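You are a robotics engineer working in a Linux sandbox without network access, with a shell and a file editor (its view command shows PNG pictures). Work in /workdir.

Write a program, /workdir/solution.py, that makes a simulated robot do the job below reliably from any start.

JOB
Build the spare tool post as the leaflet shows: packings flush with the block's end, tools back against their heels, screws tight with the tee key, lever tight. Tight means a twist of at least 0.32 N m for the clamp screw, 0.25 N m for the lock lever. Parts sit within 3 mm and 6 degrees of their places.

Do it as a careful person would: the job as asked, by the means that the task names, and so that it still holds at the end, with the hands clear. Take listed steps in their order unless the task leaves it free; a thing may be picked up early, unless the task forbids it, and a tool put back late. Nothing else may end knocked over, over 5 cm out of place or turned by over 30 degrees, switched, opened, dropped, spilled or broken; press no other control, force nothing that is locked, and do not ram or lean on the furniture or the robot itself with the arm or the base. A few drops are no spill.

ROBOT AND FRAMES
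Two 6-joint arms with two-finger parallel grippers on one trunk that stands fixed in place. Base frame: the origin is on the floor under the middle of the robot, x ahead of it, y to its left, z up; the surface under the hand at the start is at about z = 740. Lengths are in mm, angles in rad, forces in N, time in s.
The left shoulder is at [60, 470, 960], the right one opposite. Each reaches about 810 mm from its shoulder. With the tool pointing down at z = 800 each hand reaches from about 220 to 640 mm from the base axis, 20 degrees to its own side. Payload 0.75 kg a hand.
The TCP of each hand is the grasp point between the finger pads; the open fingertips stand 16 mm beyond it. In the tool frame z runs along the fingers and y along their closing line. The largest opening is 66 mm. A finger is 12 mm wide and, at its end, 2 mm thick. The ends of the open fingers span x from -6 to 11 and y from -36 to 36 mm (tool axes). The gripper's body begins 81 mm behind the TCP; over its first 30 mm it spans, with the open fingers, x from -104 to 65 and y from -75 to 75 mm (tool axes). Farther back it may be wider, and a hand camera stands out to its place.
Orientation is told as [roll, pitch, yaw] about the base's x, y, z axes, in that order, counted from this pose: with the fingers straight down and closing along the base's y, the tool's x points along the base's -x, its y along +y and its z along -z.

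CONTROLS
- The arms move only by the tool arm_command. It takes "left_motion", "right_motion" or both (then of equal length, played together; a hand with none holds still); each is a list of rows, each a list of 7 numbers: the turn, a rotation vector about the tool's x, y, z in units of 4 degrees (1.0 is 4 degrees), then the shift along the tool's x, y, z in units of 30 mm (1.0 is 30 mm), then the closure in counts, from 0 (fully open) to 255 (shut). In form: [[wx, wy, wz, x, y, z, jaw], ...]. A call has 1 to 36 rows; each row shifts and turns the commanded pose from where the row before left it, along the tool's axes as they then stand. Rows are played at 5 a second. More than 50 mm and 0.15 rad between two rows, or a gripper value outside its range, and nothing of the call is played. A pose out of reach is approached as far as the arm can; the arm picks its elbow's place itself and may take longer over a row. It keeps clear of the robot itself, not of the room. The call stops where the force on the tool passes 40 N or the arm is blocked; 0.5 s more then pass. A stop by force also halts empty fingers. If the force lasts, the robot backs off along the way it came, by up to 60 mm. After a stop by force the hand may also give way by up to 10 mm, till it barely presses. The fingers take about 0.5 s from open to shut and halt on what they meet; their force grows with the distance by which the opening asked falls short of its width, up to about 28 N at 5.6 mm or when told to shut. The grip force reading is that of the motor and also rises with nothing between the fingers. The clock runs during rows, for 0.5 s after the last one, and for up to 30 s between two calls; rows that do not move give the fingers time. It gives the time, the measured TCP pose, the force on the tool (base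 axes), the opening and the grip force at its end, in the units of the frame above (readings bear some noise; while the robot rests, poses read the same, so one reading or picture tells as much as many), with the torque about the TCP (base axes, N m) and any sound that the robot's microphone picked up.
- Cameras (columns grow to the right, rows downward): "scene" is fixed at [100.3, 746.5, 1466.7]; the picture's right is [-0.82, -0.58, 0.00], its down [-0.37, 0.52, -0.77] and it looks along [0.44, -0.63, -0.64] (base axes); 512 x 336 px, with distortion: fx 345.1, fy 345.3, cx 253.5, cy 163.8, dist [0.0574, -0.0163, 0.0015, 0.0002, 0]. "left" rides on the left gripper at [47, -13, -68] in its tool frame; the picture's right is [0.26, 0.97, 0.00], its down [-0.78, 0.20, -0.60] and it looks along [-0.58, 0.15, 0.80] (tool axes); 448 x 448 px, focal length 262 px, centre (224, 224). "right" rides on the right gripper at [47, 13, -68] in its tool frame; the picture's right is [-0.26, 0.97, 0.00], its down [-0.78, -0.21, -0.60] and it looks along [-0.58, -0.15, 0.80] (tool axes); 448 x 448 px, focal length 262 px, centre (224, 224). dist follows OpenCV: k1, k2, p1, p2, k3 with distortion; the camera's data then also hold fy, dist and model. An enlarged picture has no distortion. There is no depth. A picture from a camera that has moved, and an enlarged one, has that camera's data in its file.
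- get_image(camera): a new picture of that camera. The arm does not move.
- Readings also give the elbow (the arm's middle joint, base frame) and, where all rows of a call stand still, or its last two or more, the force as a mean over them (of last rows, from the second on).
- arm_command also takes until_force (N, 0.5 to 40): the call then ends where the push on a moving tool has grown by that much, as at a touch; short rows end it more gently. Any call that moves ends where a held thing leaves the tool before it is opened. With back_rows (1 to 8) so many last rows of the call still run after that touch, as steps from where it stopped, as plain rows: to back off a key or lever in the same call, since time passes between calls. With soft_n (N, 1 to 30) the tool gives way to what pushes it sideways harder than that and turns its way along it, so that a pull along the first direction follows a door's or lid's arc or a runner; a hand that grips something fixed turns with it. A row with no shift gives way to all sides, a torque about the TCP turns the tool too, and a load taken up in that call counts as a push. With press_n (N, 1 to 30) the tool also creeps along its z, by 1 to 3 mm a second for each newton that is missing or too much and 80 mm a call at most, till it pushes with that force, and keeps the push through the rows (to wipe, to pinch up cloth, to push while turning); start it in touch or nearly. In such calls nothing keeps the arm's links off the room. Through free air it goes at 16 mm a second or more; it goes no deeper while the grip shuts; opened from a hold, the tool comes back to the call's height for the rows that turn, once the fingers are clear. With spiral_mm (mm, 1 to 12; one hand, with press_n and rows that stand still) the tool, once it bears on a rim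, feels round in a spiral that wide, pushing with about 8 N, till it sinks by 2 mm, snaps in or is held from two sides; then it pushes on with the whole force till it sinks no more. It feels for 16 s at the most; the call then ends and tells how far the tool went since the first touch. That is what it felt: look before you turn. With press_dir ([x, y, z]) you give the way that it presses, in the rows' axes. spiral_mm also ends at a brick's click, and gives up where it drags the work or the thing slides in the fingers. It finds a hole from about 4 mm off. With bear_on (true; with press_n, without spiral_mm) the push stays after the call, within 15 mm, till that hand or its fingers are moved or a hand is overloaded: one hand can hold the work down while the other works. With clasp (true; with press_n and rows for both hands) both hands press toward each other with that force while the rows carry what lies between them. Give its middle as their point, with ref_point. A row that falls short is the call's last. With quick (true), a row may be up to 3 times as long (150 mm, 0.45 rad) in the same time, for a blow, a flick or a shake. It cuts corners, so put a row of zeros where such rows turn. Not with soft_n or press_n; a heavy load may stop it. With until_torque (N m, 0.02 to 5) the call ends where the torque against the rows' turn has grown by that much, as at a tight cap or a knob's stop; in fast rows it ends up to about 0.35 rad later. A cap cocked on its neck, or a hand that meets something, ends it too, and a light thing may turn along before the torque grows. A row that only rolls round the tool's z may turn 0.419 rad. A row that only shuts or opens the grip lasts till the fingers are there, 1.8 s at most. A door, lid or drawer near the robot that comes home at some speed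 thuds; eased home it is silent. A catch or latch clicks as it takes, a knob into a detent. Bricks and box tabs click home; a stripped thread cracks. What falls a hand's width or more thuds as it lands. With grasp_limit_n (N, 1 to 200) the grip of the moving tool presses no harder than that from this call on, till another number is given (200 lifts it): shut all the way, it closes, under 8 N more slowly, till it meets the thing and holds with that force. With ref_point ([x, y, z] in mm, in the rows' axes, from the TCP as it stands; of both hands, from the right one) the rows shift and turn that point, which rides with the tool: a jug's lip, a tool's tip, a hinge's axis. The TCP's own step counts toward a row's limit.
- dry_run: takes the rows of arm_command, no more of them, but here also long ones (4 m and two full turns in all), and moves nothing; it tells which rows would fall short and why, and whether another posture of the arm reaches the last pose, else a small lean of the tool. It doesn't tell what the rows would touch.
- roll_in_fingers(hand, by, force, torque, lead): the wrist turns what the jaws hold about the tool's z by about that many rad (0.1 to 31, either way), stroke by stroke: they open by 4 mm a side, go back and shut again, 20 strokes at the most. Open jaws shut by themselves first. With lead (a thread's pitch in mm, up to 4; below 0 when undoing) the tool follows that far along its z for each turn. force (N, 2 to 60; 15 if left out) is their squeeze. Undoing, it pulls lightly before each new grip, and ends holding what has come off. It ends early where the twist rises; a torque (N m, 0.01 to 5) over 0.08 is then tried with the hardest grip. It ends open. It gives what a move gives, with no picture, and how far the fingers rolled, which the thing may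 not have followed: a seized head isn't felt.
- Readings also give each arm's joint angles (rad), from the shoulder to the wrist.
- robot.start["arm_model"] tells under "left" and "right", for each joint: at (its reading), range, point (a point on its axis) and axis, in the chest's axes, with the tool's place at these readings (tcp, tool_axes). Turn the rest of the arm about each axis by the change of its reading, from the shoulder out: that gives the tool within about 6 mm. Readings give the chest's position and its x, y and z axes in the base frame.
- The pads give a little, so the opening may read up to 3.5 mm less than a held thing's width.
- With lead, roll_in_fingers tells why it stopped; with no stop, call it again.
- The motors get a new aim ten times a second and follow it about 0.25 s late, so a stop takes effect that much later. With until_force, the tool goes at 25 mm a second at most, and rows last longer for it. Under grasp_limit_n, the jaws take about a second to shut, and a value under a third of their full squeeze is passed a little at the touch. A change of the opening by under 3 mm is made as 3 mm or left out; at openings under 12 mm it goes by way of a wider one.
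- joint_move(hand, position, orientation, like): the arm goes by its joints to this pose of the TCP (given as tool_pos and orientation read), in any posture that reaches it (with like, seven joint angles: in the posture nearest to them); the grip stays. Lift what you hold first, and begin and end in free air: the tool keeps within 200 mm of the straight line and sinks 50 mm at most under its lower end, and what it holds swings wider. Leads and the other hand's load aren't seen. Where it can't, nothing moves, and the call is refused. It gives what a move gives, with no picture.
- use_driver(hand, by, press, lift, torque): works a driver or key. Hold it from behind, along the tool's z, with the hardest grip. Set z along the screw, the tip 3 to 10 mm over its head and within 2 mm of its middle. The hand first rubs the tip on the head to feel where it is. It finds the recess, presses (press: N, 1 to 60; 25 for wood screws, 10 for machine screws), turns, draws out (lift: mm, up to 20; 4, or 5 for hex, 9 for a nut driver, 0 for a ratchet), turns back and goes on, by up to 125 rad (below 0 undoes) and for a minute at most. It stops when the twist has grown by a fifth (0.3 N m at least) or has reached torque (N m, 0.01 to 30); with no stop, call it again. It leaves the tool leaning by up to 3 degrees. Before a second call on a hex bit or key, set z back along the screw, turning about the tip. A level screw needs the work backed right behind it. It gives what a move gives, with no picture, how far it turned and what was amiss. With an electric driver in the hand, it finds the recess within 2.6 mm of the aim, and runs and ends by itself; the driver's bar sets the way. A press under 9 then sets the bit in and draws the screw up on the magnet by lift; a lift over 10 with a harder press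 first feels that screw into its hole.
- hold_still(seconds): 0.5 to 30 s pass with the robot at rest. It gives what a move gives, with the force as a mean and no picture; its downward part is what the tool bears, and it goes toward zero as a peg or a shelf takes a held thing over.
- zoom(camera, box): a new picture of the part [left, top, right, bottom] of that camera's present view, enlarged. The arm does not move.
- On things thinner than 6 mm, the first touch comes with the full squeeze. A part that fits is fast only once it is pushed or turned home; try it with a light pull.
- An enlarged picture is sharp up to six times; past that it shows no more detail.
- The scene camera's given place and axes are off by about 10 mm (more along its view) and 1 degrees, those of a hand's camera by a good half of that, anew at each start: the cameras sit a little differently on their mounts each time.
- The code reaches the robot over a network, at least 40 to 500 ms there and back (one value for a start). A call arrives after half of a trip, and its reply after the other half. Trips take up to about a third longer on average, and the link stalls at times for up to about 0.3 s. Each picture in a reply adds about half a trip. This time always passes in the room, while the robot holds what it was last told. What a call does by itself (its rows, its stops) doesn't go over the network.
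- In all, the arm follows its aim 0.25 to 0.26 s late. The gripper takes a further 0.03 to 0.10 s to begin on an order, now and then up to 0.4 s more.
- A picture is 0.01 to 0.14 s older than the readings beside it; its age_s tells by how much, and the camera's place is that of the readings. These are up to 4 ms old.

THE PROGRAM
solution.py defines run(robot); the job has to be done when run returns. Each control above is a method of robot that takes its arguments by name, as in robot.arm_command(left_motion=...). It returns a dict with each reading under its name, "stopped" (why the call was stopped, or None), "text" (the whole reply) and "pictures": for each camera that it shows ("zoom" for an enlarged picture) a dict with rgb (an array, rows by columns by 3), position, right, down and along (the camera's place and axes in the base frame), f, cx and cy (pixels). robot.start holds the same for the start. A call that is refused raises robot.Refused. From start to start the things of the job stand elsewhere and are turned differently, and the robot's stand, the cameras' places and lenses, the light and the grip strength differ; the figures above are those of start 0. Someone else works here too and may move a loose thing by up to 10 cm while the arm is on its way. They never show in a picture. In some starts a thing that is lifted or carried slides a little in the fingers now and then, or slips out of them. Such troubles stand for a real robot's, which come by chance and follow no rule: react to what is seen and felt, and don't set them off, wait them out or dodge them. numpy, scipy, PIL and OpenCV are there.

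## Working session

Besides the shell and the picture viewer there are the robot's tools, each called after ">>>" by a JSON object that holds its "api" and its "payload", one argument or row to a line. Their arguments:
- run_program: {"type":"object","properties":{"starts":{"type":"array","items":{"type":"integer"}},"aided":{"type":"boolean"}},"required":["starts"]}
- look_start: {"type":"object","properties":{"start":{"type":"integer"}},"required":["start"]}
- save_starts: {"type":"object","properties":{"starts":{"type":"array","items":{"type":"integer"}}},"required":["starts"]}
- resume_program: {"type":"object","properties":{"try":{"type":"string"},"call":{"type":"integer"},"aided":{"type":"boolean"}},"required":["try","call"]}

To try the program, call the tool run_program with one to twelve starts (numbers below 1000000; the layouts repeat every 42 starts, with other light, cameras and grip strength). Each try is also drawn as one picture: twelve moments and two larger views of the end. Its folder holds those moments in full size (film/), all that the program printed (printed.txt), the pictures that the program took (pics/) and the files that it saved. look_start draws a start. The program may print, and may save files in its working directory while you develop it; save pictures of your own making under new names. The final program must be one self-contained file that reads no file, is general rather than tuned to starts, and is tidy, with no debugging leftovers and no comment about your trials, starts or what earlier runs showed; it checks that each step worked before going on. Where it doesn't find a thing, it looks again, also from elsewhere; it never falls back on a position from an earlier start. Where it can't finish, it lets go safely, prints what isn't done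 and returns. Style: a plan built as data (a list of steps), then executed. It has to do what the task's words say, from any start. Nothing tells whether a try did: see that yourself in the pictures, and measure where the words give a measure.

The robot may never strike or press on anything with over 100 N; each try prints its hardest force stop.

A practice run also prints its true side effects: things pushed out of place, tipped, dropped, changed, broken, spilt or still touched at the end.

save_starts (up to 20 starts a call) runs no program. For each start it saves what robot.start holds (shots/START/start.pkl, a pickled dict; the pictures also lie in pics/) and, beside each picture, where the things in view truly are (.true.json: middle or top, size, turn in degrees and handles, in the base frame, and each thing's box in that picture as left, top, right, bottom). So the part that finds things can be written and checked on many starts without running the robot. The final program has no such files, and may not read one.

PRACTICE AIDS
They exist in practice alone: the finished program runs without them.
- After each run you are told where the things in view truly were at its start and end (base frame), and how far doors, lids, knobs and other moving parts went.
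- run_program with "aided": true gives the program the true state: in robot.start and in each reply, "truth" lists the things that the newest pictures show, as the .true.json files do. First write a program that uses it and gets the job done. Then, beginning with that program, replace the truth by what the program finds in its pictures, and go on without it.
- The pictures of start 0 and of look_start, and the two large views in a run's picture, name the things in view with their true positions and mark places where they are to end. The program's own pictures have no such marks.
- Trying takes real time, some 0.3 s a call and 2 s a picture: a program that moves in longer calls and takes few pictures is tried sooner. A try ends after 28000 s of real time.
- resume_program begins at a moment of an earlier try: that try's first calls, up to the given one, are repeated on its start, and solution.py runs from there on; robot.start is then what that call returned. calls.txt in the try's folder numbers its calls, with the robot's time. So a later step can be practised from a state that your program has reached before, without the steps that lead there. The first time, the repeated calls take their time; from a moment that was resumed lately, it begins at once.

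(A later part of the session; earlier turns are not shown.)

>>> {"api": "run_program", "payload": {
  "starts": [30,31,32,33,34,35,36,37,38,39],
  "aided": false
}}

```text
start 30: the program ran to its end; ended at 3084 s after 1377 calls; force stops 0; side effects: none; picture: runs/071_start30/film.png
truly, at the start (base frame, mm): bronze pivot sleeve middle [593.0, -112.0, 764.0], turned -75.0 degrees; seating ring middle [277.0, 254.0, 744.0], turned -97.0 degrees; slotted tool block middle [395.0, 96.0, 761.0], turned -150.0 degrees; heeled packing middle [361.0, 432.0, 748.0], turned 117.0 degrees; green lathe tool middle [605.0, 315.0, 746.0], turned -5.0 degrees; heeled packing middle [288.0, 350.0, 748.0], turned -59.0 degrees; green lathe tool middle [456.0, 332.0, 746.0], turned -124.0 degrees; tall post collar middle [517.0, -387.0, 754.0], turned 0.0 degrees; brass thrust washer middle [330.0, -165.0, 762.0], turned -76.0 degrees; clamp screw middle [464.0, -274.0, 745.0], turned -102.0 degrees; clamp screw middle [411.0, -291.0, 745.0], turned 7.0 degrees; clamp screw middle [290.0, -265.0, 745.0], turned -154.0 degrees; clamp screw middle [331.0, -464.0, 745.0], turned -70.0 degrees; lock lever middle [542.0, -282.0, 751.0], turned 87.0 degrees; packing rest middle [350.0, 310.0, 747.0], turned -90.0 degrees; washer peg middle [330.0, -165.0, 752.0], turned -76.0 degrees
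truly, at the end (base frame, mm): seating ring middle [460.0, -21.0, 798.0], turned -94.0 degrees; slotted tool block middle [460.0, -20.0, 823.0], turned 91.0 degrees; heeled packing middle [472.0, -41.0, 820.0], turned 93.0 degrees; green lathe tool middle [456.0, -41.0, 823.0], turned 92.0 degrees; heeled packing middle [447.0, 1.0, 820.0], turned -85.0 degrees; green lathe tool middle [465.0, 4.0, 823.0], turned -84.0 degrees; tall post collar middle [460.0, -20.0, 858.0], turned 161.0 degrees; brass thrust washer middle [460.0, -20.0, 874.0], turned 175.0 degrees; clamp screw middle [445.0, 1.0, 844.0], turned -130.0 degrees; clamp screw middle [446.0, -41.0, 844.0], turned -98.0 degrees; clamp screw middle [473.0, 1.0, 844.0], turned 76.0 degrees; clamp screw middle [474.0, -41.0, 844.0], turned -100.0 degrees; lock lever middle [483.0, -34.0, 899.0], turned -122.0 degrees; red tee key middle [425.0, -426.0, 799.0], turned -99.0 degrees; key block middle [425.0, -426.0, 757.0], turned -97.0 degrees; screw block middle [350.0, -330.0, 751.0], turned -90.0 degrees
0 s: calibrate the arms on the slide
98 s: find the parts
145 s: bring the parts within reach
145 s: put the sleeve on
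231 s: put the ring on
322 s: put the block on
417 s: put packing 1 in
571 s: put packing 2 in
760 s: put tool 1 in
931 s: put tool 2 in
1154 s: run screw 1 down
1394 s: run screw 2 down
1669 s: run screw 3 down
1985 s: run screw 4 down
2249 s: check slot 1
2256 s: check slot 2
2271 s: look at the socket of screw 1
2279 s: look at the socket of screw 2
2292 s: look at the socket of screw 3
2302 s: look at the socket of screw 4
2311 s: tighten screw 1
2396 s: tighten screw 2
2460 s: tighten screw 3
2527 s: tighten screw 4
2579 s: put the key back
2629 s: square the block
2662 s: put the collar on
2736 s: put the washer on
2808 s: run the lever down
3034 s: tighten the lever
3074 s: take the hands away
The tool post is built.

start 31: the program ran to its end; ended at 3594 s after 1374 calls; force stops 0; side effects: none; picture: runs/071_start31/film.png
truly, at the start (base frame, mm): bronze pivot sleeve middle [610.0, -81.0, 764.0], turned 5.0 degrees; seating ring middle [439.0, 446.0, 744.0], turned 64.0 degrees; slotted tool block middle [307.0, 46.0, 761.0], turned 172.0 degrees; heeled packing middle [438.0, 231.0, 748.0], turned 13.0 degrees; green lathe tool middle [646.0, 371.0, 746.0], turned -102.0 degrees; heeled packing middle [267.0, 257.0, 748.0], turned -76.0 degrees; green lathe tool middle [488.0, 238.0, 746.0], turned -15.0 degrees; tall post collar middle [561.0, 185.0, 754.0], turned -178.0 degrees; brass thrust washer middle [417.0, -164.0, 762.0], turned -68.0 degrees; clamp screw middle [431.0, -230.0, 745.0], turned -32.0 degrees; clamp screw middle [399.0, -281.0, 745.0], turned -128.0 degrees; clamp screw middle [273.0, -296.0, 745.0], turned -64.0 degrees; clamp screw middle [284.0, -211.0, 745.0], turned -68.0 degrees; lock lever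 middle [582.0, -219.0, 751.0], turned -51.0 degrees; washer peg middle [417.0, -164.0, 752.0], turned -68.0 degrees; screw block middle [350.0, -280.0, 751.0], turned -90.0 degrees
truly, at the end (base frame, mm): bronze pivot sleeve middle [460.0, 30.0, 818.0], turned 18.0 degrees; seating ring middle [460.0, 30.0, 798.0], turned -93.0 degrees; slotted tool block middle [460.0, 30.0, 823.0], turned -89.0 degrees; heeled packing middle [473.0, 9.0, 820.0], turned 92.0 degrees; green lathe tool middle [456.0, 8.0, 823.0], turned 90.0 degrees; heeled packing middle [447.0, 51.0, 820.0], turned -88.0 degrees; green lathe tool middle [464.0, 52.0, 823.0], turned -88.0 degrees; tall post collar middle [460.0, 30.0, 858.0], turned 89.0 degrees; brass thrust washer middle [460.0, 30.0, 874.0], turned -89.0 degrees; clamp screw middle [446.0, 51.0, 844.0], turned -167.0 degrees; clamp screw middle [474.0, 9.0, 844.0], turned -74.0 degrees; clamp screw middle [474.0, 51.0, 844.0], turned 103.0 degrees; clamp screw middle [446.0, 9.0, 844.0], turned -99.0 degrees; lock lever middle [480.0, 13.0, 899.0], turned -130.0 degrees; red tee key middle [547.0, -379.0, 799.0], turned -121.0 degrees; screw block middle [350.0, -280.0, 751.0], turned -90.0 degrees
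0 s: calibrate the arms on the slide
119 s: find the parts
205 s: bring the parts within reach
205 s: put the sleeve on
281 s: put the ring on
389 s: put the block on
495 s: put packing 1 in
621 s: put packing 2 in
    the packing is not where it was
815 s: put tool 1 in
979 s: put tool 2 in
1173 s: run screw 1 down
1474 s: run screw 2 down
1801 s: run screw 3 down
2163 s: run screw 4 down
2455 s: check slot 1
2464 s: check slot 2
2469 s: look at the socket of screw 1
2479 s: look at the socket of screw 2
2482 s: look at the socket of screw 3
2486 s: look at the socket of screw 4
2489 s: tighten screw 1
2592 s: tighten screw 2
2684 s: tighten screw 3
2812 s: tighten screw 4
2869 s: put the key back
2929 s: square the block
2972 s: put the collar on
3040 s: put the washer on
3117 s: run the lever down
3342 s: tighten the lever
3583 s: take the hands away
The tool post is built.

start 32: the program ran to its end; ended at 3267 s after 1319 calls; force stops 0; side effects: none; picture: runs/071_start32/film.png
truly, at the start (base frame, mm): bronze pivot sleeve middle [412.0, 234.0, 764.0], turned 175.0 degrees; seating ring middle [325.0, 612.0, 744.0], turned -131.0 degrees; slotted tool block middle [310.0, 286.0, 761.0], turned -121.0 degrees; heeled packing middle [327.0, 491.0, 748.0], turned -92.0 degrees; green lathe tool middle [495.0, 591.0, 746.0], turned 100.0 degrees; heeled packing middle [243.0, 435.0, 762.0], turned -110.0 degrees; green lathe tool middle [578.0, 418.0, 746.0], turned 81.0 degrees; tall post collar middle [465.0, -108.0, 754.0], turned -175.0 degrees; brass thrust washer middle [391.0, -81.0, 762.0], turned -78.0 degrees; clamp screw middle [234.0, 23.0, 745.0], turned 143.0 degrees; clamp screw middle [241.0, -25.0, 745.0],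 turned 45.0 degrees; clamp screw middle [455.0, -230.0, 745.0], turned 48.0 degrees; clamp screw middle [390.0, -285.0, 745.0], turned -64.0 degrees; lock lever middle [559.0, -177.0, 751.0], turned 111.0 degrees; washer peg middle [391.0, -81.0, 752.0], turned -78.0 degrees; screw block middle [300.0, -180.0, 751.0], turned -90.0 degrees
truly, at the end (base frame, mm): seating ring middle [410.0, 129.0, 798.0], turned -92.0 degrees; slotted tool block middle [410.0, 130.0, 823.0], turned -89.0 degrees; heeled packing middle [423.0, 109.0, 820.0], turned 93.0 degrees; green lathe tool middle [405.0, 109.0, 823.0], turned 91.0 degrees; heeled packing middle [396.0, 151.0, 820.0], turned -88.0 degrees; green lathe tool middle [413.0, 151.0, 823.0], turned -88.0 degrees; tall post collar middle [410.0, 130.0, 858.0], turned -163.0 degrees; brass thrust washer middle [410.0, 130.0, 874.0], turned -100.0 degrees; clamp screw middle [396.0, 109.0, 844.0], turned -152.0 degrees; clamp screw middle [396.0, 151.0, 844.0], turned 80.0 degrees; clamp screw middle [424.0, 151.0, 844.0], turned 110.0 degrees; clamp screw middle [424.0, 109.0, 844.0], turned -117.0 degrees; lock lever middle [432.0, 115.0, 899.0], turned -125.0 degrees; packing rest middle [252.0, 458.0, 747.0], turned -110.0 degrees; red tee key middle [601.0, -300.0, 799.0], turned -88.0 degrees; screw block middle [300.0, -180.0, 751.0], turned -90.0 degrees
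0 s: calibrate the arms on the slide
109 s: find the parts
163 s: bring the parts within reach
163 s: put the sleeve on
250 s: put the ring on
337 s: put the block on
412 s: put packing 1 in
568 s: put packing 2 in
729 s: put tool 1 in
891 s: put tool 2 in
1014 s: run screw 1 down
1320 s: run screw 2 down
    the screw is not seen in the fingers
1662 s: run screw 3 down
1980 s: run screw 4 down
2389 s: check slot 1
2398 s: check slot 2
2412 s: look at the socket of screw 1
2422 s: look at the socket of screw 2
2424 s: look at the socket of screw 3
2427 s: look at the socket of screw 4
2429 s: tighten screw 1
2556 s: tighten screw 2
2615 s: tighten screw 3
2662 s: tighten screw 4
2721 s: put the key back
2828 s: square the block
2869 s: put the collar on
2947 s: put the washer on
3016 s: run the lever down
3204 s: tighten the lever
3256 s: take the hands away
The tool post is built.

start 33: the program ran to its end; ended at 4593 s after 1947 calls; force stops 2, the hardest at 41 N; side effects: none; picture: runs/071_start33/film.png
truly, at the start (base frame, mm): bronze pivot sleeve middle [640.0, 247.0, 764.0], turned 139.0 degrees; seating ring middle [673.0, 476.0, 744.0], turned 101.0 degrees; slotted tool block middle [422.0, 332.0, 761.0], turned -69.0 degrees; heeled packing middle [299.0, 430.0, 748.0], turned 10.0 degrees; green lathe tool middle [426.0, 485.0, 746.0], turned -171.0 degrees; heeled packing middle [335.0, 337.0, 748.0], turned 176.0 degrees; green lathe tool middle [576.0, 407.0, 746.0], turned 152.0 degrees; tall post collar middle [561.0, 122.0, 754.0], turned 17.0 degrees; brass thrust washer middle [501.0, -94.0, 762.0], turned -100.0 degrees; clamp screw middle [384.0, -45.0, 745.0], turned 103.0 degrees; clamp screw middle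 [341.0, -60.0, 745.0], turned 116.0 degrees; clamp screw middle [327.0, -206.0, 761.0], turned -83.0 degrees; clamp screw middle [359.0, -261.0, 745.0], turned 144.0 degrees; lock lever middle [598.0, -101.0, 751.0], turned 27.0 degrees; red tee key middle [427.0, -256.0, 799.0], turned -112.0 degrees; screw block middle [324.0, -184.0, 751.0], turned -83.0 degrees
truly, at the end (base frame, mm): bronze pivot sleeve middle [460.0, 129.0, 818.0], turned 83.0 degrees; seating ring middle [460.0, 130.0, 798.0], turned -89.0 degrees; slotted tool block middle [460.0, 129.0, 823.0], turned -94.0 degrees; heeled packing middle [472.0, 107.0, 820.0], turned 89.0 degrees; green lathe tool middle [456.0, 108.0, 823.0], turned 87.0 degrees; heeled packing middle [449.0, 151.0, 820.0], turned -93.0 degrees; green lathe tool middle [466.0, 150.0, 823.0], turned -93.0 degrees; tall post collar middle [561.0, 122.0, 754.0], turned 17.0 degrees; brass thrust washer middle [501.0, -94.0, 762.0], turned -100.0 degrees; clamp screw middle [445.0, 109.0, 844.0], turned -74.0 degrees; clamp screw middle [476.0, 149.0, 844.0], turned 123.0 degrees; clamp screw middle [448.0, 151.0, 844.0], turned -56.0 degrees; clamp screw middle [360.0, -261.0, 745.0], turned 148.0 degrees; lock lever middle [598.0, -101.0, 751.0], turned 27.0 degrees; red tee key middle [427.0, -256.0, 799.0], turned -112.0 degrees; packing rest middle [350.0, 460.0, 747.0], turned -90.0 degrees
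0 s: calibrate the arms on the slide
97 s: find the parts
178 s: bring the parts within reach
178 s: put the sleeve on
259 s: put the ring on
347 s: put the block on
421 s: put packing 1 in
543 s: put packing 2 in
    the left arm was stopped: stopped in row 1 (left hand): the force on the tool passed its limit at 40 N (the readings are from after the stop); the commanded pose is now the measured one
    the left arm was stopped: stopped in row 4 (left hand): the force on the tool passed its limit at 41 N (the readings are from after the stop); the commanded pose is now the measured one
773 s: put tool 1 in
912 s: put tool 2 in
1015 s: run screw 1 down
1270 s: run screw 2 down
1564 s: run screw 3 down
1924 s: run screw 4 down
    no screw is found
    no screw is found
    no screw is found
    no screw is found
    no screw is found
    no screw is found
Not done: run screw 4 down; check slot 1; check slot 2; look at the socket of screw 1; look at the socket of screw 2; look at the socket of screw 3; look at the socket of screw 4; tighten screw 1; tighten screw 2; tighten screw 3; tighten screw 4; put the key back; square the block; put the collar on; put the washer on; run the lever down; tighten the lever; take the hands away

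start 34: the program ran to its end; ended at 3778 s after 1652 calls; force stops 0; side effects: none; picture: runs/071_start34/film.png
truly, at the start (base frame, mm): bronze pivot sleeve middle [475.0, 269.0, 764.0], turned 3.0 degrees; seating ring middle [369.0, 306.0, 744.0], turned -20.0 degrees; slotted tool block middle [598.0, 224.0, 761.0], turned -61.0 degrees; heeled packing middle [382.0, 361.0, 753.0], turned 5.0 degrees; green lathe tool middle [580.0, 447.0, 746.0], turned -95.0 degrees; heeled packing middle [416.0, 233.0, 748.0], turned -141.0 degrees; green lathe tool middle [580.0, 330.0, 746.0], turned 79.0 degrees; tall post collar middle [450.0, -73.0, 754.0], turned -148.0 degrees; brass thrust washer middle [519.0, -154.0, 762.0], turned -114.0 degrees; clamp screw middle [398.0, -49.0, 745.0], turned -38.0 degrees; clamp screw middle [582.0, -152.0, 745.0], turned 107.0 degrees; clamp screw middle [385.0, -282.0, 745.0], turned -118.0 degrees; clamp screw middle [568.0, -392.0, 745.0], turned 104.0 degrees; lock lever middle [644.0, -250.0, 751.0], turned 77.0 degrees; washer peg middle [519.0, -154.0, 752.0], turned -114.0 degrees; screw block middle [450.0, -280.0, 751.0], turned -90.0 degrees
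truly, at the end (base frame, mm): seating ring middle [560.0, 30.0, 798.0], turned -90.0 degrees; slotted tool block middle [560.0, 30.0, 823.0], turned -89.0 degrees; heeled packing middle [574.0, 9.0, 820.0], turned 94.0 degrees; green lathe tool middle [558.0, 9.0, 823.0], turned 91.0 degrees; heeled packing middle [548.0, 51.0, 820.0], turned -89.0 degrees; green lathe tool middle [564.0, 51.0, 823.0], turned -88.0 degrees; tall post collar middle [560.0, 30.0, 858.0], turned 167.0 degrees; brass thrust washer middle [560.0, 30.0, 874.0], turned -99.0 degrees; clamp screw middle [547.0, 9.0, 844.0], turned -132.0 degrees; clamp screw middle [546.0, 51.0, 844.0], turned -145.0 degrees; clamp screw middle [574.0, 51.0, 844.0], turned 93.0 degrees; clamp screw middle [575.0, 9.0, 844.0], turned -115.0 degrees; lock lever middle [562.0, 57.0, 899.0], turned -4.0 degrees; screw block middle [450.0, -280.0, 751.0], turned -90.0 degrees; red tee key middle [697.0, -420.0, 799.0], turned -71.0 degrees; washer peg middle [519.0, -154.0, 752.0], turned -115.0 degrees
0 s: calibrate the arms on the slide
104 s: find the parts
153 s: bring the parts within reach
153 s: put the sleeve on
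262 s: put the ring on
404 s: put the block on
488 s: put packing 1 in
609 s: put packing 2 in
800 s: put tool 1 in
966 s: put tool 2 in
1136 s: run screw 1 down
1422 s: run screw 2 down
1741 s: run screw 3 down
2242 s: run screw 4 down
2792 s: check slot 1
2802 s: check slot 2
2815 s: look at the socket of screw 1
2824 s: look at the socket of screw 2
2826 s: look at the socket of screw 3
2829 s: look at the socket of screw 4
2832 s: tighten screw 1
2957 s: tighten screw 2
3007 s: tighten screw 3
3045 s: tighten screw 4
3276 s: put the key back
3355 s: square the block
3400 s: put the collar on
3487 s: put the washer on
3550 s: run the lever down
3680 s: tighten the lever
3767 s: take the hands away
The tool post is built.

start 35: the program ran to its end; ended at 2991 s after 1356 calls; force stops 0; side effects: none; picture: runs/071_start35/film.png
truly, at the start (base frame, mm): bronze pivot sleeve middle [491.0, -171.0, 764.0], turned 27.0 degrees; seating ring middle [244.0, 103.0, 744.0], turned -12.0 degrees; slotted tool block middle [505.0, 184.0, 761.0], turned -150.0 degrees; heeled packing middle [353.0, 413.0, 748.0], turned -35.0 degrees; green lathe tool middle [443.0, 474.0, 746.0], turned 104.0 degrees; heeled packing middle [265.0, 278.0, 748.0], turned 117.0 degrees; green lathe tool middle [438.0, 268.0, 746.0], turned -123.0 degrees; tall post collar middle [359.0, -284.0, 754.0], turned 26.0 degrees; brass thrust washer middle [370.0, -161.0, 762.0], turned -54.0 degrees; clamp screw middle [314.0, -156.0, 745.0], turned 93.0 degrees; clamp screw middle [220.0, -150.0, 745.0], turned 156.0 degrees; clamp screw middle [215.0, -258.0, 745.0], turned 116.0 degrees; lock lever middle [503.0, -268.0, 751.0], turned -5.0 degrees; washer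 peg middle [370.0, -161.0, 752.0], turned -54.0 degrees; screw block middle [300.0, -280.0, 751.0], turned -90.0 degrees; red tee key middle [495.0, -367.0, 799.0], turned -111.0 degrees
truly, at the end (base frame, mm): bronze pivot sleeve middle [410.0, 29.0, 818.0], turned 48.0 degrees; seating ring middle [410.0, 29.0, 798.0], turned -92.0 degrees; slotted tool block middle [410.0, 30.0, 823.0], turned 90.0 degrees; heeled packing middle [423.0, 9.0, 820.0], turned 92.0 degrees; green lathe tool middle [407.0, 7.0, 823.0], turned 88.0 degrees; heeled packing middle [398.0, 51.0, 820.0], turned -90.0 degrees; green lathe tool middle [415.0, 51.0, 823.0], turned -90.0 degrees; tall post collar middle [410.0, 30.0, 858.0], turned 9.0 degrees; brass thrust washer middle [410.0, 30.0, 874.0], turned -74.0 degrees; clamp screw middle [396.0, 51.0, 844.0], turned -144.0 degrees; clamp screw middle [424.0, 9.0, 844.0], turned -57.0 degrees; clamp screw middle [396.0, 9.0, 844.0], turned -90.0 degrees; clamp screw middle [424.0, 51.0, 844.0], turned 107.0 degrees; lock lever middle [436.0, 25.0, 899.0], turned -100.0 degrees; red tee key middle [494.0, -368.0, 799.0], turned -111.0 degrees; packing rest middle [300.0, 360.0, 747.0], turned -90.0 degrees
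0 s: calibrate the arms on the slide
98 s: find the parts
146 s: bring the parts within reach
146 s: put the sleeve on
239 s: put the ring on
333 s: put the block on
412 s: put packing 1 in
513 s: put packing 2 in
652 s: put tool 1 in
739 s: put tool 2 in
    the tool is not where it was
907 s: run screw 1 down
1192 s: run screw 2 down
    the screw is not seen in the fingers
    the screw is not seen in the fingers
1571 s: run screw 3 down
1912 s: run screw 4 down
2205 s: check slot 1
2212 s: check slot 2
2216 s: look at the socket of screw 1
2224 s: look at the socket of screw 2
2227 s: look at the socket of screw 3
2229 s: look at the socket of screw 4
2231 s: tighten screw 1
2362 s: tighten screw 2
2411 s: tighten screw 3
2460 s: tighten screw 4
2512 s: put the key back
2564 s: square the block
2601 s: put the collar on
2667 s: put the washer on
2745 s: run the lever down
2935 s: tighten the lever
2981 s: take the hands away
The tool post is built.

start 36: the program ran to its end; ended at 3512 s after 1601 calls; force stops 0; side effects: none; picture: runs/071_start36/film.png
truly, at the start (base frame, mm): bronze pivot sleeve middle [434.0, -19.0, 764.0], turned 139.0 degrees; seating ring middle [315.0, 306.0, 744.0], turned -178.0 degrees; slotted tool block middle [355.0, 129.0, 761.0], turned -16.0 degrees; heeled packing middle [447.0, 512.0, 751.0], turned -93.0 degrees; green lathe tool middle [551.0, 280.0, 746.0], turned 48.0 degrees; heeled packing middle [384.0, 314.0, 748.0], turned 142.0 degrees; green lathe tool middle [388.0, 225.0, 746.0], turned 49.0 degrees; tall post collar middle [625.0, 97.0, 754.0], turned 45.0 degrees; brass thrust washer middle [558.0, -167.0, 762.0], turned -90.0 degrees; clamp screw middle [371.0, -47.0,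 745.0], turned 17.0 degrees; clamp screw middle [329.0, -116.0, 745.0], turned -117.0 degrees; clamp screw middle [337.0, -260.0, 745.0], turned -163.0 degrees; clamp screw middle [323.0, -208.0, 745.0], turned 87.0 degrees; lock lever middle [650.0, -129.0, 751.0], turned 41.0 degrees; screw block middle [400.0, -230.0, 751.0], turned -90.0 degrees; washer peg middle [558.0, -167.0, 752.0], turned -90.0 degrees
truly, at the end (base frame, mm): bronze pivot sleeve middle [510.0, 80.0, 818.0], turned -160.0 degrees; slotted tool block middle [510.0, 80.0, 823.0], turned 90.0 degrees; heeled packing middle [496.0, 101.0, 820.0], turned -87.0 degrees; green lathe tool middle [507.0, 60.0, 823.0], turned 90.0 degrees; heeled packing middle [523.0, 60.0, 820.0], turned 92.0 degrees; green lathe tool middle [515.0, 102.0, 823.0], turned -87.0 degrees; tall post collar middle [510.0, 80.0, 858.0], turned 10.0 degrees; brass thrust washer middle [510.0, 80.0, 874.0], turned -68.0 degrees; clamp screw middle [495.0, 101.0, 844.0], turned 113.0 degrees; clamp screw middle [496.0, 59.0, 844.0], turned -112.0 degrees; clamp screw middle [524.0, 59.0, 844.0], turned -80.0 degrees; clamp screw middle [523.0, 101.0, 844.0], turned 84.0 degrees; lock lever middle [535.0, 70.0, 899.0], turned -112.0 degrees; red tee key middle [579.0, -332.0, 799.0], turned -75.0 degrees; packing rest middle [497.0, 466.0, 747.0], turned -69.0 degrees; screw block middle [400.0, -230.0, 751.0], turned -90.0 degrees
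0 s: calibrate the arms on the slide
93 s: find the parts
140 s: bring the parts within reach
140 s: put the sleeve on
250 s: put the ring on
325 s: put the block on
409 s: put packing 1 in
525 s: put packing 2 in
664 s: put tool 1 in
871 s: put tool 2 in
990 s: run screw 1 down
1273 s: run screw 2 down
1544 s: run screw 3 down
1888 s: run screw 4 down
2450 s: check slot 1
2456 s: check slot 2
2462 s: look at the socket of screw 1
2472 s: look at the socket of screw 2
2475 s: look at the socket of screw 3
2477 s: look at the socket of screw 4
2480 s: tighten screw 1
2574 s: tighten screw 2
2629 s: tighten screw 3
2674 s: tighten screw 4
2989 s: put the key back
3062 s: square the block
3097 s: put the collar on
3170 s: put the washer on
3234 s: run the lever down
3449 s: tighten the lever
3502 s: take the hands away
The tool post is built.

start 37: the program ran to its end; ended at 3285 s after 1328 calls; force stops 0; side effects: none; picture: runs/071_start37/film.png
truly, at the start (base frame, mm): bronze pivot sleeve middle [599.0, -218.0, 764.0], turned 142.0 degrees; seating ring middle [382.0, 125.0, 744.0], turned 29.0 degrees; slotted tool block middle [493.0, 84.0, 761.0], turned 119.0 degrees; heeled packing middle [298.0, 342.0, 748.0], turned 39.0 degrees; green lathe tool middle [449.0, 370.0, 746.0], turned 121.0 degrees; heeled packing middle [280.0, 203.0, 748.0], turned -142.0 degrees; green lathe tool middle [552.0, 227.0, 746.0], turned -81.0 degrees; tall post collar middle [390.0, -231.0, 754.0], turned -32.0 degrees; brass thrust washer middle [484.0, -342.0, 762.0], turned -95.0 degrees; clamp screw middle [362.0, -129.0, 745.0], turned -72.0 degrees; clamp screw middle [333.0, -210.0, 745.0], turned -80.0 degrees; clamp screw middle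 [420.0, -400.0, 745.0], turned -118.0 degrees; clamp screw middle [286.0, -475.0, 745.0], turned -139.0 degrees; lock lever middle [594.0, -362.0, 751.0], turned 159.0 degrees; packing rest middle [350.0, 260.0, 747.0], turned -90.0 degrees; screw block middle [350.0, -380.0, 751.0], turned -90.0 degrees
truly, at the end (base frame, mm): slotted tool block middle [460.0, -70.0, 823.0], turned 90.0 degrees; heeled packing middle [473.0, -91.0, 820.0], turned 92.0 degrees; green lathe tool middle [457.0, -91.0, 823.0], turned 90.0 degrees; tall post collar middle [460.0, -70.0, 858.0], turned -19.0 degrees; brass thrust washer middle [460.0, -70.0, 874.0], turned -160.0 degrees; clamp screw middle [446.0, -91.0, 844.0], turned -106.0 degrees; clamp screw middle [474.0, -91.0, 844.0], turned -104.0 degrees; lock lever middle [486.0, -75.0, 899.0], turned -102.0 degrees; screw block middle [350.0, -380.0, 751.0], turned -90.0 degrees; red tee key middle [566.0, -475.0, 799.0], turned -63.0 degrees; washer peg middle [484.0, -342.0, 752.0], turned -95.0 degrees; packing rest middle [350.0, 260.0, 747.0], turned -90.0 degrees; key block middle [566.0, -475.0, 757.0], turned -64.0 degrees
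0 s: calibrate the arms on the slide
110 s: find the parts
198 s: bring the parts within reach
198 s: put the sleeve on
269 s: put the ring on
363 s: put the block on
455 s: put packing 1 in
    the packing sits too askew in the fingers
677 s: put packing 2 in
886 s: put tool 1 in
1043 s: put tool 2 in
1206 s: run screw 1 down
1532 s: run screw 2 down
1781 s: run screw 3 down
2206 s: run screw 4 down
2488 s: check slot 1
2502 s: check slot 2
2517 s: look at the socket of screw 1
2527 s: look at the socket of screw 2
2530 s: look at the socket of screw 3
2532 s: look at the socket of screw 4
2535 s: tighten screw 1
2634 s: tighten screw 2
2693 s: tighten screw 3
2750 s: tighten screw 4
2820 s: put the key back
2869 s: square the block
2912 s: put the collar on
2977 s: put the washer on
3061 s: run the lever down
3240 s: tighten the lever
3275 s: take the hands away
The tool post is built.

start 38: the program ran to its end; ended at 3012 s after 1106 calls; force stops 0; side effects: none; picture: runs/071_start38/film.png
truly, at the start (base frame, mm): bronze pivot sleeve middle [533.0, -236.0, 764.0], turned -152.0 degrees; seating ring middle [542.0, 128.0, 744.0], turned -4.0 degrees; slotted tool block middle [290.0, -100.0, 761.0], turned -104.0 degrees; heeled packing middle [304.0, 269.0, 748.0], turned -161.0 degrees; green lathe tool middle [576.0, 269.0, 746.0], turned 168.0 degrees; heeled packing middle [264.0, 47.0, 746.0], turned 149.0 degrees; green lathe tool middle [443.0, 220.0, 746.0], turned 130.0 degrees; tall post collar middle [314.0, -314.0, 754.0], turned -168.0 degrees; brass thrust washer middle [387.0, -369.0, 762.0], turned -74.0 degrees; clamp screw middle [292.0, -430.0, 745.0], turned 156.0 degrees; clamp screw middle [385.0,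 -504.0, 745.0], turned -131.0 degrees; clamp screw middle [298.0, -519.0, 745.0], turned -138.0 degrees; clamp screw middle [260.0, -492.0, 745.0], turned 81.0 degrees; lock lever middle [534.0, -434.0, 751.0], turned 13.0 degrees; packing rest middle [304.0, 25.0, 747.0], turned -112.0 degrees; screw block middle [357.0, -502.0, 751.0], turned -91.0 degrees
truly, at the end (base frame, mm): seating ring middle [460.0, -170.0, 798.0], turned -90.0 degrees; slotted tool block middle [460.0, -169.0, 823.0], turned 91.0 degrees; heeled packing middle [446.0, -147.0, 820.0], turned -87.0 degrees; green lathe tool middle [457.0, -190.0, 823.0], turned 91.0 degrees; heeled packing middle [473.0, -190.0, 820.0], turned 92.0 degrees; green lathe tool middle [463.0, -146.0, 823.0], turned -86.0 degrees; tall post collar middle [314.0, -314.0, 754.0], turned -168.0 degrees; brass thrust washer middle [387.0, -369.0, 762.0], turned -74.0 degrees; clamp screw middle [446.0, -149.0, 844.0], turned -136.0 degrees; clamp screw middle [385.0, -504.0, 745.0], turned -131.0 degrees; clamp screw middle [474.0, -148.0, 844.0], turned 142.0 degrees; clamp screw middle [446.0, -191.0, 844.0], turned -86.0 degrees; lock lever middle [534.0, -434.0, 751.0], turned 13.0 degrees; screw block middle [357.0, -502.0, 751.0], turned -91.0 degrees; washer peg middle [387.0, -369.0, 752.0], turned -74.0 degrees; red tee key middle [605.0, -582.0, 799.0], turned -102.0 degrees
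0 s: calibrate the arms on the slide
106 s: find the parts
169 s: bring the parts within reach
169 s: put the sleeve on
271 s: put the ring on
417 s: put the block on
512 s: put packing 1 in
642 s: put packing 2 in
903 s: put tool 1 in
    the tool is not where it was
1161 s: put tool 2 in
1323 s: run screw 1 down
1610 s: run screw 2 down
1955 s: run screw 3 down
2350 s: run screw 4 down
    there is no way to take the screw to its place
    there is no way to take the screw to its place
    there is no way to take the screw to its place
    there is no way to take the screw to its place
    there is no way to take the screw to its place
    there is no way to take the screw to its place
Not done: run screw 4 down; check slot 1; check slot 2; look at the socket of screw 1; look at the socket of screw 2; look at the socket of screw 3; look at the socket of screw 4; tighten screw 1; tighten screw 2; tighten screw 3; tighten screw 4; put the key back; square the block; put the collar on; put the washer on; run the lever down; tighten the lever; take the hands away

start 39: the program ran to its end; ended at 3522 s after 1550 calls; force stops 0; side effects: none; picture: runs/071_start39/film.png
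truly, at the start (base frame, mm): bronze pivot sleeve middle [532.0, 289.0, 764.0], turned -141.0 degrees; seating ring middle [390.0, 211.0, 744.0], turned -88.0 degrees; slotted tool block middle [611.0, 220.0, 761.0], turned -54.0 degrees; heeled packing middle [397.0, 463.0, 756.0], turned 110.0 degrees; green lathe tool middle [559.0, 466.0, 746.0], turned 164.0 degrees; heeled packing middle [301.0, 372.0, 746.0], turned 82.0 degrees; green lathe tool middle [618.0, 322.0, 746.0], turned -78.0 degrees; tall post collar middle [573.0, -272.0, 754.0], turned 17.0 degrees; brass thrust washer middle [505.0, -212.0, 762.0], turned -128.0 degrees; clamp screw middle [373.0, -93.0, 745.0], turned -40.0 degrees; clamp screw middle [445.0, -160.0, 745.0], turned -90.0 degrees; clamp screw middle [327.0, -214.0, 745.0], turned 154.0 degrees; clamp screw middle [341.0, -296.0, 745.0], turned -123.0 degrees; lock lever middle [598.0, -178.0, 751.0], turned 81.0 degrees; screw block middle [400.0, -230.0, 751.0], turned -90.0 degrees; washer peg middle [505.0, -212.0, 752.0], turned -128.0 degrees
truly, at the end (base frame, mm): bronze pivot sleeve middle [510.0, 79.0, 818.0], turned -146.0 degrees; seating ring middle [510.0, 79.0, 798.0], turned -92.0 degrees; slotted tool block middle [510.0, 80.0, 823.0], turned -90.0 degrees; heeled packing middle [497.0, 101.0, 820.0], turned -90.0 degrees; green lathe tool middle [504.0, 59.0, 823.0], turned 88.0 degrees; heeled packing middle [521.0, 58.0, 820.0], turned 91.0 degrees; green lathe tool middle [513.0, 101.0, 823.0], turned -90.0 degrees; tall post collar middle [510.0, 80.0, 858.0], turned 134.0 degrees; brass thrust washer middle [510.0, 80.0, 874.0], turned -103.0 degrees; clamp screw middle [496.0, 101.0, 844.0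], turned 78.0 degrees; clamp screw middle [496.0, 59.0, 844.0], turned -155.0 degrees; clamp screw middle [524.0, 101.0, 844.0], turned 141.0 degrees; clamp screw middle [524.0, 59.0, 844.0], turned -70.0 degrees; lock lever middle [528.0, 60.0, 899.0], turned -138.0 degrees; red tee key middle [500.0, -343.0, 799.0], turned -59.0 degrees; packing rest middle [340.0, 416.0, 747.0], turned -111.0 degrees
0 s: calibrate the arms on the slide
104 s: find the parts
183 s: bring the parts within reach
183 s: put the sleeve on
252 s: put the ring on
335 s: put the block on
411 s: put packing 1 in
543 s: put packing 2 in
747 s: put tool 1 in
    the tool is not in the fingers
904 s: put tool 2 in
1037 s: run screw 1 down
1301 s: run screw 2 down
1602 s: run screw 3 down
1929 s: run screw 4 down
2465 s: check slot 1
2478 s: check slot 2
2489 s: look at the socket of screw 1
2503 s: look at the socket of screw 2
2507 s: look at the socket of screw 3
2509 s: look at the socket of screw 4
2512 s: tighten screw 1
2619 s: tighten screw 2
2667 s: tighten screw 3
2715 s: tighten screw 4
2901 s: put the key back
2972 s: square the block
3006 s: put the collar on
3131 s: put the washer on
3204 s: run the lever down
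3412 s: tighten the lever
3512 s: take the hands away
The tool post is built.
```

```bash
cd /workdir; ls runs/071_start33 runs/071_start33/pics | head -30; ls runs/071_start33/pics | wc -l; grep -n "" runs/071_start33/calls.txt | head -5; cat src/4_find.py
```

```text
runs/071_start33:
calls.txt
film
film.png
pics
printed.txt
solution.py

runs/071_start33/pics:
000_left.json
000_left.png
000_right.json
000_right.png
000_scene.json
000_scene.png
002_left.json
002_left.png
006_right.json
006_right.png
010_left.json
010_left.png
013_zoom.json
013_zoom.png
015_zoom.json
015_zoom.png
018_zoom.json
018_zoom.png
021_zoom.json
021_zoom.png
024_zoom.json
1434
1:1 2.1 s joint_move
2:2 2.2 s get_image
3:3 6.3 s arm_command
4:4 8.6 s joint_move
5:5 8.8 s get_image


# ---------------------------------------------------------------- finding loose things

LAYERS = np.array([3, 9, 15, 22, 30, 42, 100])
CELL = 2.0


class Chart:
    """The paints that some views show on level grids over a part of the table."""

    def __init__(self, views, low, high, fallen=()):
        self.views, self.low, self.fallen, self.struck = views, np.asarray(low, float), fallen, []
        axes = [np.arange(a, b, CELL) for a, b in zip(low, high)]
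        self.places = np.stack(np.meshgrid(*axes, [TABLE], indexing='ij'), -1)[:, :, 0]
        self.paints, self.looks = np.zeros((2, len(LAYERS), *self.places.shape[:2], len(PAINTS)), np.float16)
        for k, height in enumerate(LAYERS):
            grid = np.array([[0, CELL, low[0]], [CELL, 0, low[1]], [0, 0, TABLE + height], [0, 0, 1]])
            sums = sum(view.paints_on(grid, self.places.shape[1::-1]) for view in views)
            self.paints[k] = paints = sums / (sums[..., :len(TINTS)].sum(2, keepdims=True) + 1e-6)
            self.looks[k] = paints @ LIKENESS
        bare = cv2.erode(np.uint8(self.paints[0, ..., 0] > 0.8), np.ones((7, 7)))
        patches = [c for c in cv2.findContours(bare, cv2.RETR_EXTERNAL, cv2.CHAIN_APPROX_SIMPLE)[0] if cv2.contourArea(c) > 150]
        self.table = cv2.fillConvexPoly(bare * 0, cv2.convexHull(np.concatenate(patches)), 1) if patches else bare + 1
        self.open = {kind: self.table.copy() for kind in LIES}

    def strike(self, kind, T, real=True):
        """Takes a thing that is accounted for out of the search.  What is not real is struck for its kind alone."""
        if real:
            self.struck.append((kind, T))
        for hull, paint in SHAPES[kind].solids:
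            outline = cv2.convexHull(np.int32((apply(T, hull.points)[:, 1::-1] - self.low[::-1]) / CELL + 0.5))
            for other in LIES:
                if other == kind or real and main_paint(other) in ({paint} if paint == 'wood' else {paint, 'steel', 'dark'}):
                    cv2.polylines(cv2.fillConvexPoly(self.open[other], outline, 0), [outline], True, 0, 4)

    def is_taken(self, kind, T):
        """Tells whether a thing at T would be much in the place of parts that are accounted for."""
        skin = apply(T, SHAPES[kind].skin[0][::3])
        inside = [SHAPES[other].distance(apply(inv(U), skin)) < 2.5 + 3 * (other == kind)
                  for other, U in self.struck if other == kind or other in PINCHES]
        return np.any(inside, 0).mean() > 0.35

    def cells(self, points):
        index = np.round((points[..., :2] - self.low) / CELL).astype(int)
        return tuple(np.clip(index[..., k], 0, self.places.shape[k] - 1) for k in (0, 1))

    def guesses(self, kind, lie, count):
        """The poses at which a kind of thing, lying so, matches the paints best; each with its score."""
        points, layers, paints, weights = stencil(kind, lie)
        size, paint = int(SHAPES[kind].radius / CELL) | 1, np.bincount(paints).argmax()
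        likely = cv2.blur(np.float32(self.paints[np.bincount(layers).argmax(), ..., paint]), (size, size)) > 0.12
        stride = 1 + size // 12
        seeds = self.places[::stride, ::stride][(likely & (self.open[kind] > 0))[::stride, ::stride]]
        turns = 1 if is_round(kind) and lean(LIES[kind][lie]) < 0.1 else max(30, size // 4 * 2)
        yaws = np.arange(turns) * 2 * np.pi / turns
        scores = np.zeros((turns, len(seeds)))
        for k, first in itertools.product(range(turns), range(0, len(seeds), 1000)):
            cells = self.cells(seeds[first:first + 1000, None] + apply(rz(yaws[k]), points))
            scores[k, first:first + 1000] = self.looks[(layers, *cells, paints)] @ weights
        found = []
        while len(found) < count and scores.max(initial=0) > 0.15:
            turn, seed = np.unravel_index(scores.argmax(), scores.shape)
            found.append((scores[turn, seed] - 0.06 * (lie > 0), at(*seeds[seed]) @ rz(yaws[turn]) @ LIES[kind][lie]))
            scores[np.ix_(abs(wrap(yaws - yaws[turn])) < 20 * DEG, length(seeds - seeds[seed]) < 0.7 * size * CELL)] = 0
        return found

    def candidates(self, kind, hints=()):
        """Poses of a kind of thing, each with its scores for the paint and for the edges and outline."""
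        shape, found = SHAPES[kind], []
        lies = [k for k in range(len(LIES[kind])) if kind in self.fallen or k not in ONLY_AFTER_A_FALL.get(kind, ())]
        guesses = [guess for lie in lies for guess in self.guesses(kind, lie, 12 if kind == 'ring' else 5)]
        for score, T in sorted(guesses, key=lambda g: -g[0])[:12 + 2 * len(lies)] + [(0.5, T) for T in hints]:
            middle = apply(T, shape.middle)
            views = sorted(self.views, key=lambda v: -v.sees(apply(T, shape.corners)).mean() * v.scale(middle))[:2]
            T, looks = fit_lying(kind, T, views)
            if not self.is_taken(kind, T):
                found.append((score, looks, T))
        return found

    def pick_out(self, kind):
        """The clearest thing of a kind that is not yet accounted for: how clear it is, and its pose."""
        return max([(score + looks, T) for score, looks, T in self.candidates(kind)], key=lambda c: c[0], default=(0, None))

    def confirm(self, kind, last):
        """How well the close views show a thing that was last seen at a pose, and its exact pose."""
        middle, hints = SHAPES[kind].middle, [last]
        for _ in range(1 + 2 * (kind == 'packing')):
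            _, looks, T = max(self.candidates(kind, hints), key=lambda c: c[1], default=(0, 0, last))
            hints = [T @ about(middle * X, turn @ rx(roll)) for turn in turns(2) for roll in (0, 0.4, -0.4)]
        return looks, {'ring': turned_to_hole, 'tool': rolled_to_nose}.get(kind, lambda T, _: T)(T, self.views)


def rolled_to_nose(T, views):
    """A tool's pose, with its square shank rolled to where the views show its nose."""
    poses = [T @ about(6 * Z, rx(k * QUARTER)) for k in range(4)]
    return max(poses, key=lambda U: sum(refine(NOSE, U, belief(0.1, 0.5), [v], (3, 2, 1.3)).score for v in views))


def turned_to_hole(T, views):
    """A ring's pose, turned to where the views show its pin hole."""
    fits = [refine(PIN_HOLE, T @ turn, belief(0.1, 1.0), views, (3, 2, 1.3)) for turn in turns(36)]
    hole = apply(inv(T) @ max(fits, key=lambda f: f.score).pose, PIN)
    return T @ rz(heading(-hole))


def is_round(kind):
    return kind in ('sleeve', 'collar', 'washer', 'screw')


@functools.lru_cache(None)
def main_paint(kind):
    return PAINTS[np.bincount(stencil(kind, 0)[2]).argmax()]


@functools.lru_cache(None)
def stencil(kind, lie):
    """Points on top of a lying thing, which count for it, and points just round it, which count against it."""
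    points, paints = SHAPES[kind].skin
    points = apply(LIES[kind][lie], points)
    layers = abs(points[:, 2:] - LAYERS).argmin(1)
    order = [k for k in np.argsort(-points[:, 2]) if abs(points[k, 2] - LAYERS[layers[k]]) < 7]
    top = np.array(order)[np.unique(np.round(points[order, :2] / 4), axis=0, return_index=True)[1]]
    tree, rng = KDTree(points[top, :2]), np.random.default_rng(0)
    around = points[rng.choice(top, 4000), :2] + rng.uniform(-1, 1, (4000, 2)) * max(8, SHAPES[kind].radius / 8)
    distance, nearest = tree.query(around)
    inside, outside = rng.permutation(top)[:60], np.flatnonzero(distance > 4)[:60]
    like = np.concatenate([inside, top[nearest[outside]]])
    return (np.c_[np.concatenate([points[inside, :2], around[outside]]), 0 * like], layers[like],
            np.array([PAINTS.index(p) for p in paints[like]]),
            np.concatenate([np.full(len(inside), 1 / len(inside)), np.full(len(outside), -1 / len(outside))]))


def fit_lying(kind, T, views):
    """Fits a thing that lies about at T, and scores the fit.  Only a packing may lean on something."""
    shape = SHAPES[kind]
    scale = views[0].scale(apply(T, shape.middle))
    slid = views[0].slid(shape, T, max(4, max(5, shape.radius / 10) * scale), level=True)
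    T = max(slid, T, key=lambda U: views[0].overlap(shape, U))
    prior = belief((8, 8, 8), (4, 4, 5)) if kind == 'packing' else belief((1, 1, 8), (4, 4, 1.5))
    T = refine(shape, T, prior, views, (6, 5, 4, 3, 2), apply(T, shape.middle)).pose
    fits = [(refine(shape, T, belief(0.7, 1.2), [view], (3, 2, 1.3), apply(T, shape.middle)), view) for view in views]
    scores = [fit.score + view.overlap(shape, fit.pose) for fit, view in fits if fit.points]
    sunk = max(0, TABLE - 2.5 - apply(T, shape.corners)[:, 2].min())
    return T, np.mean(scores or [0]) - 0.06 * sunk
```

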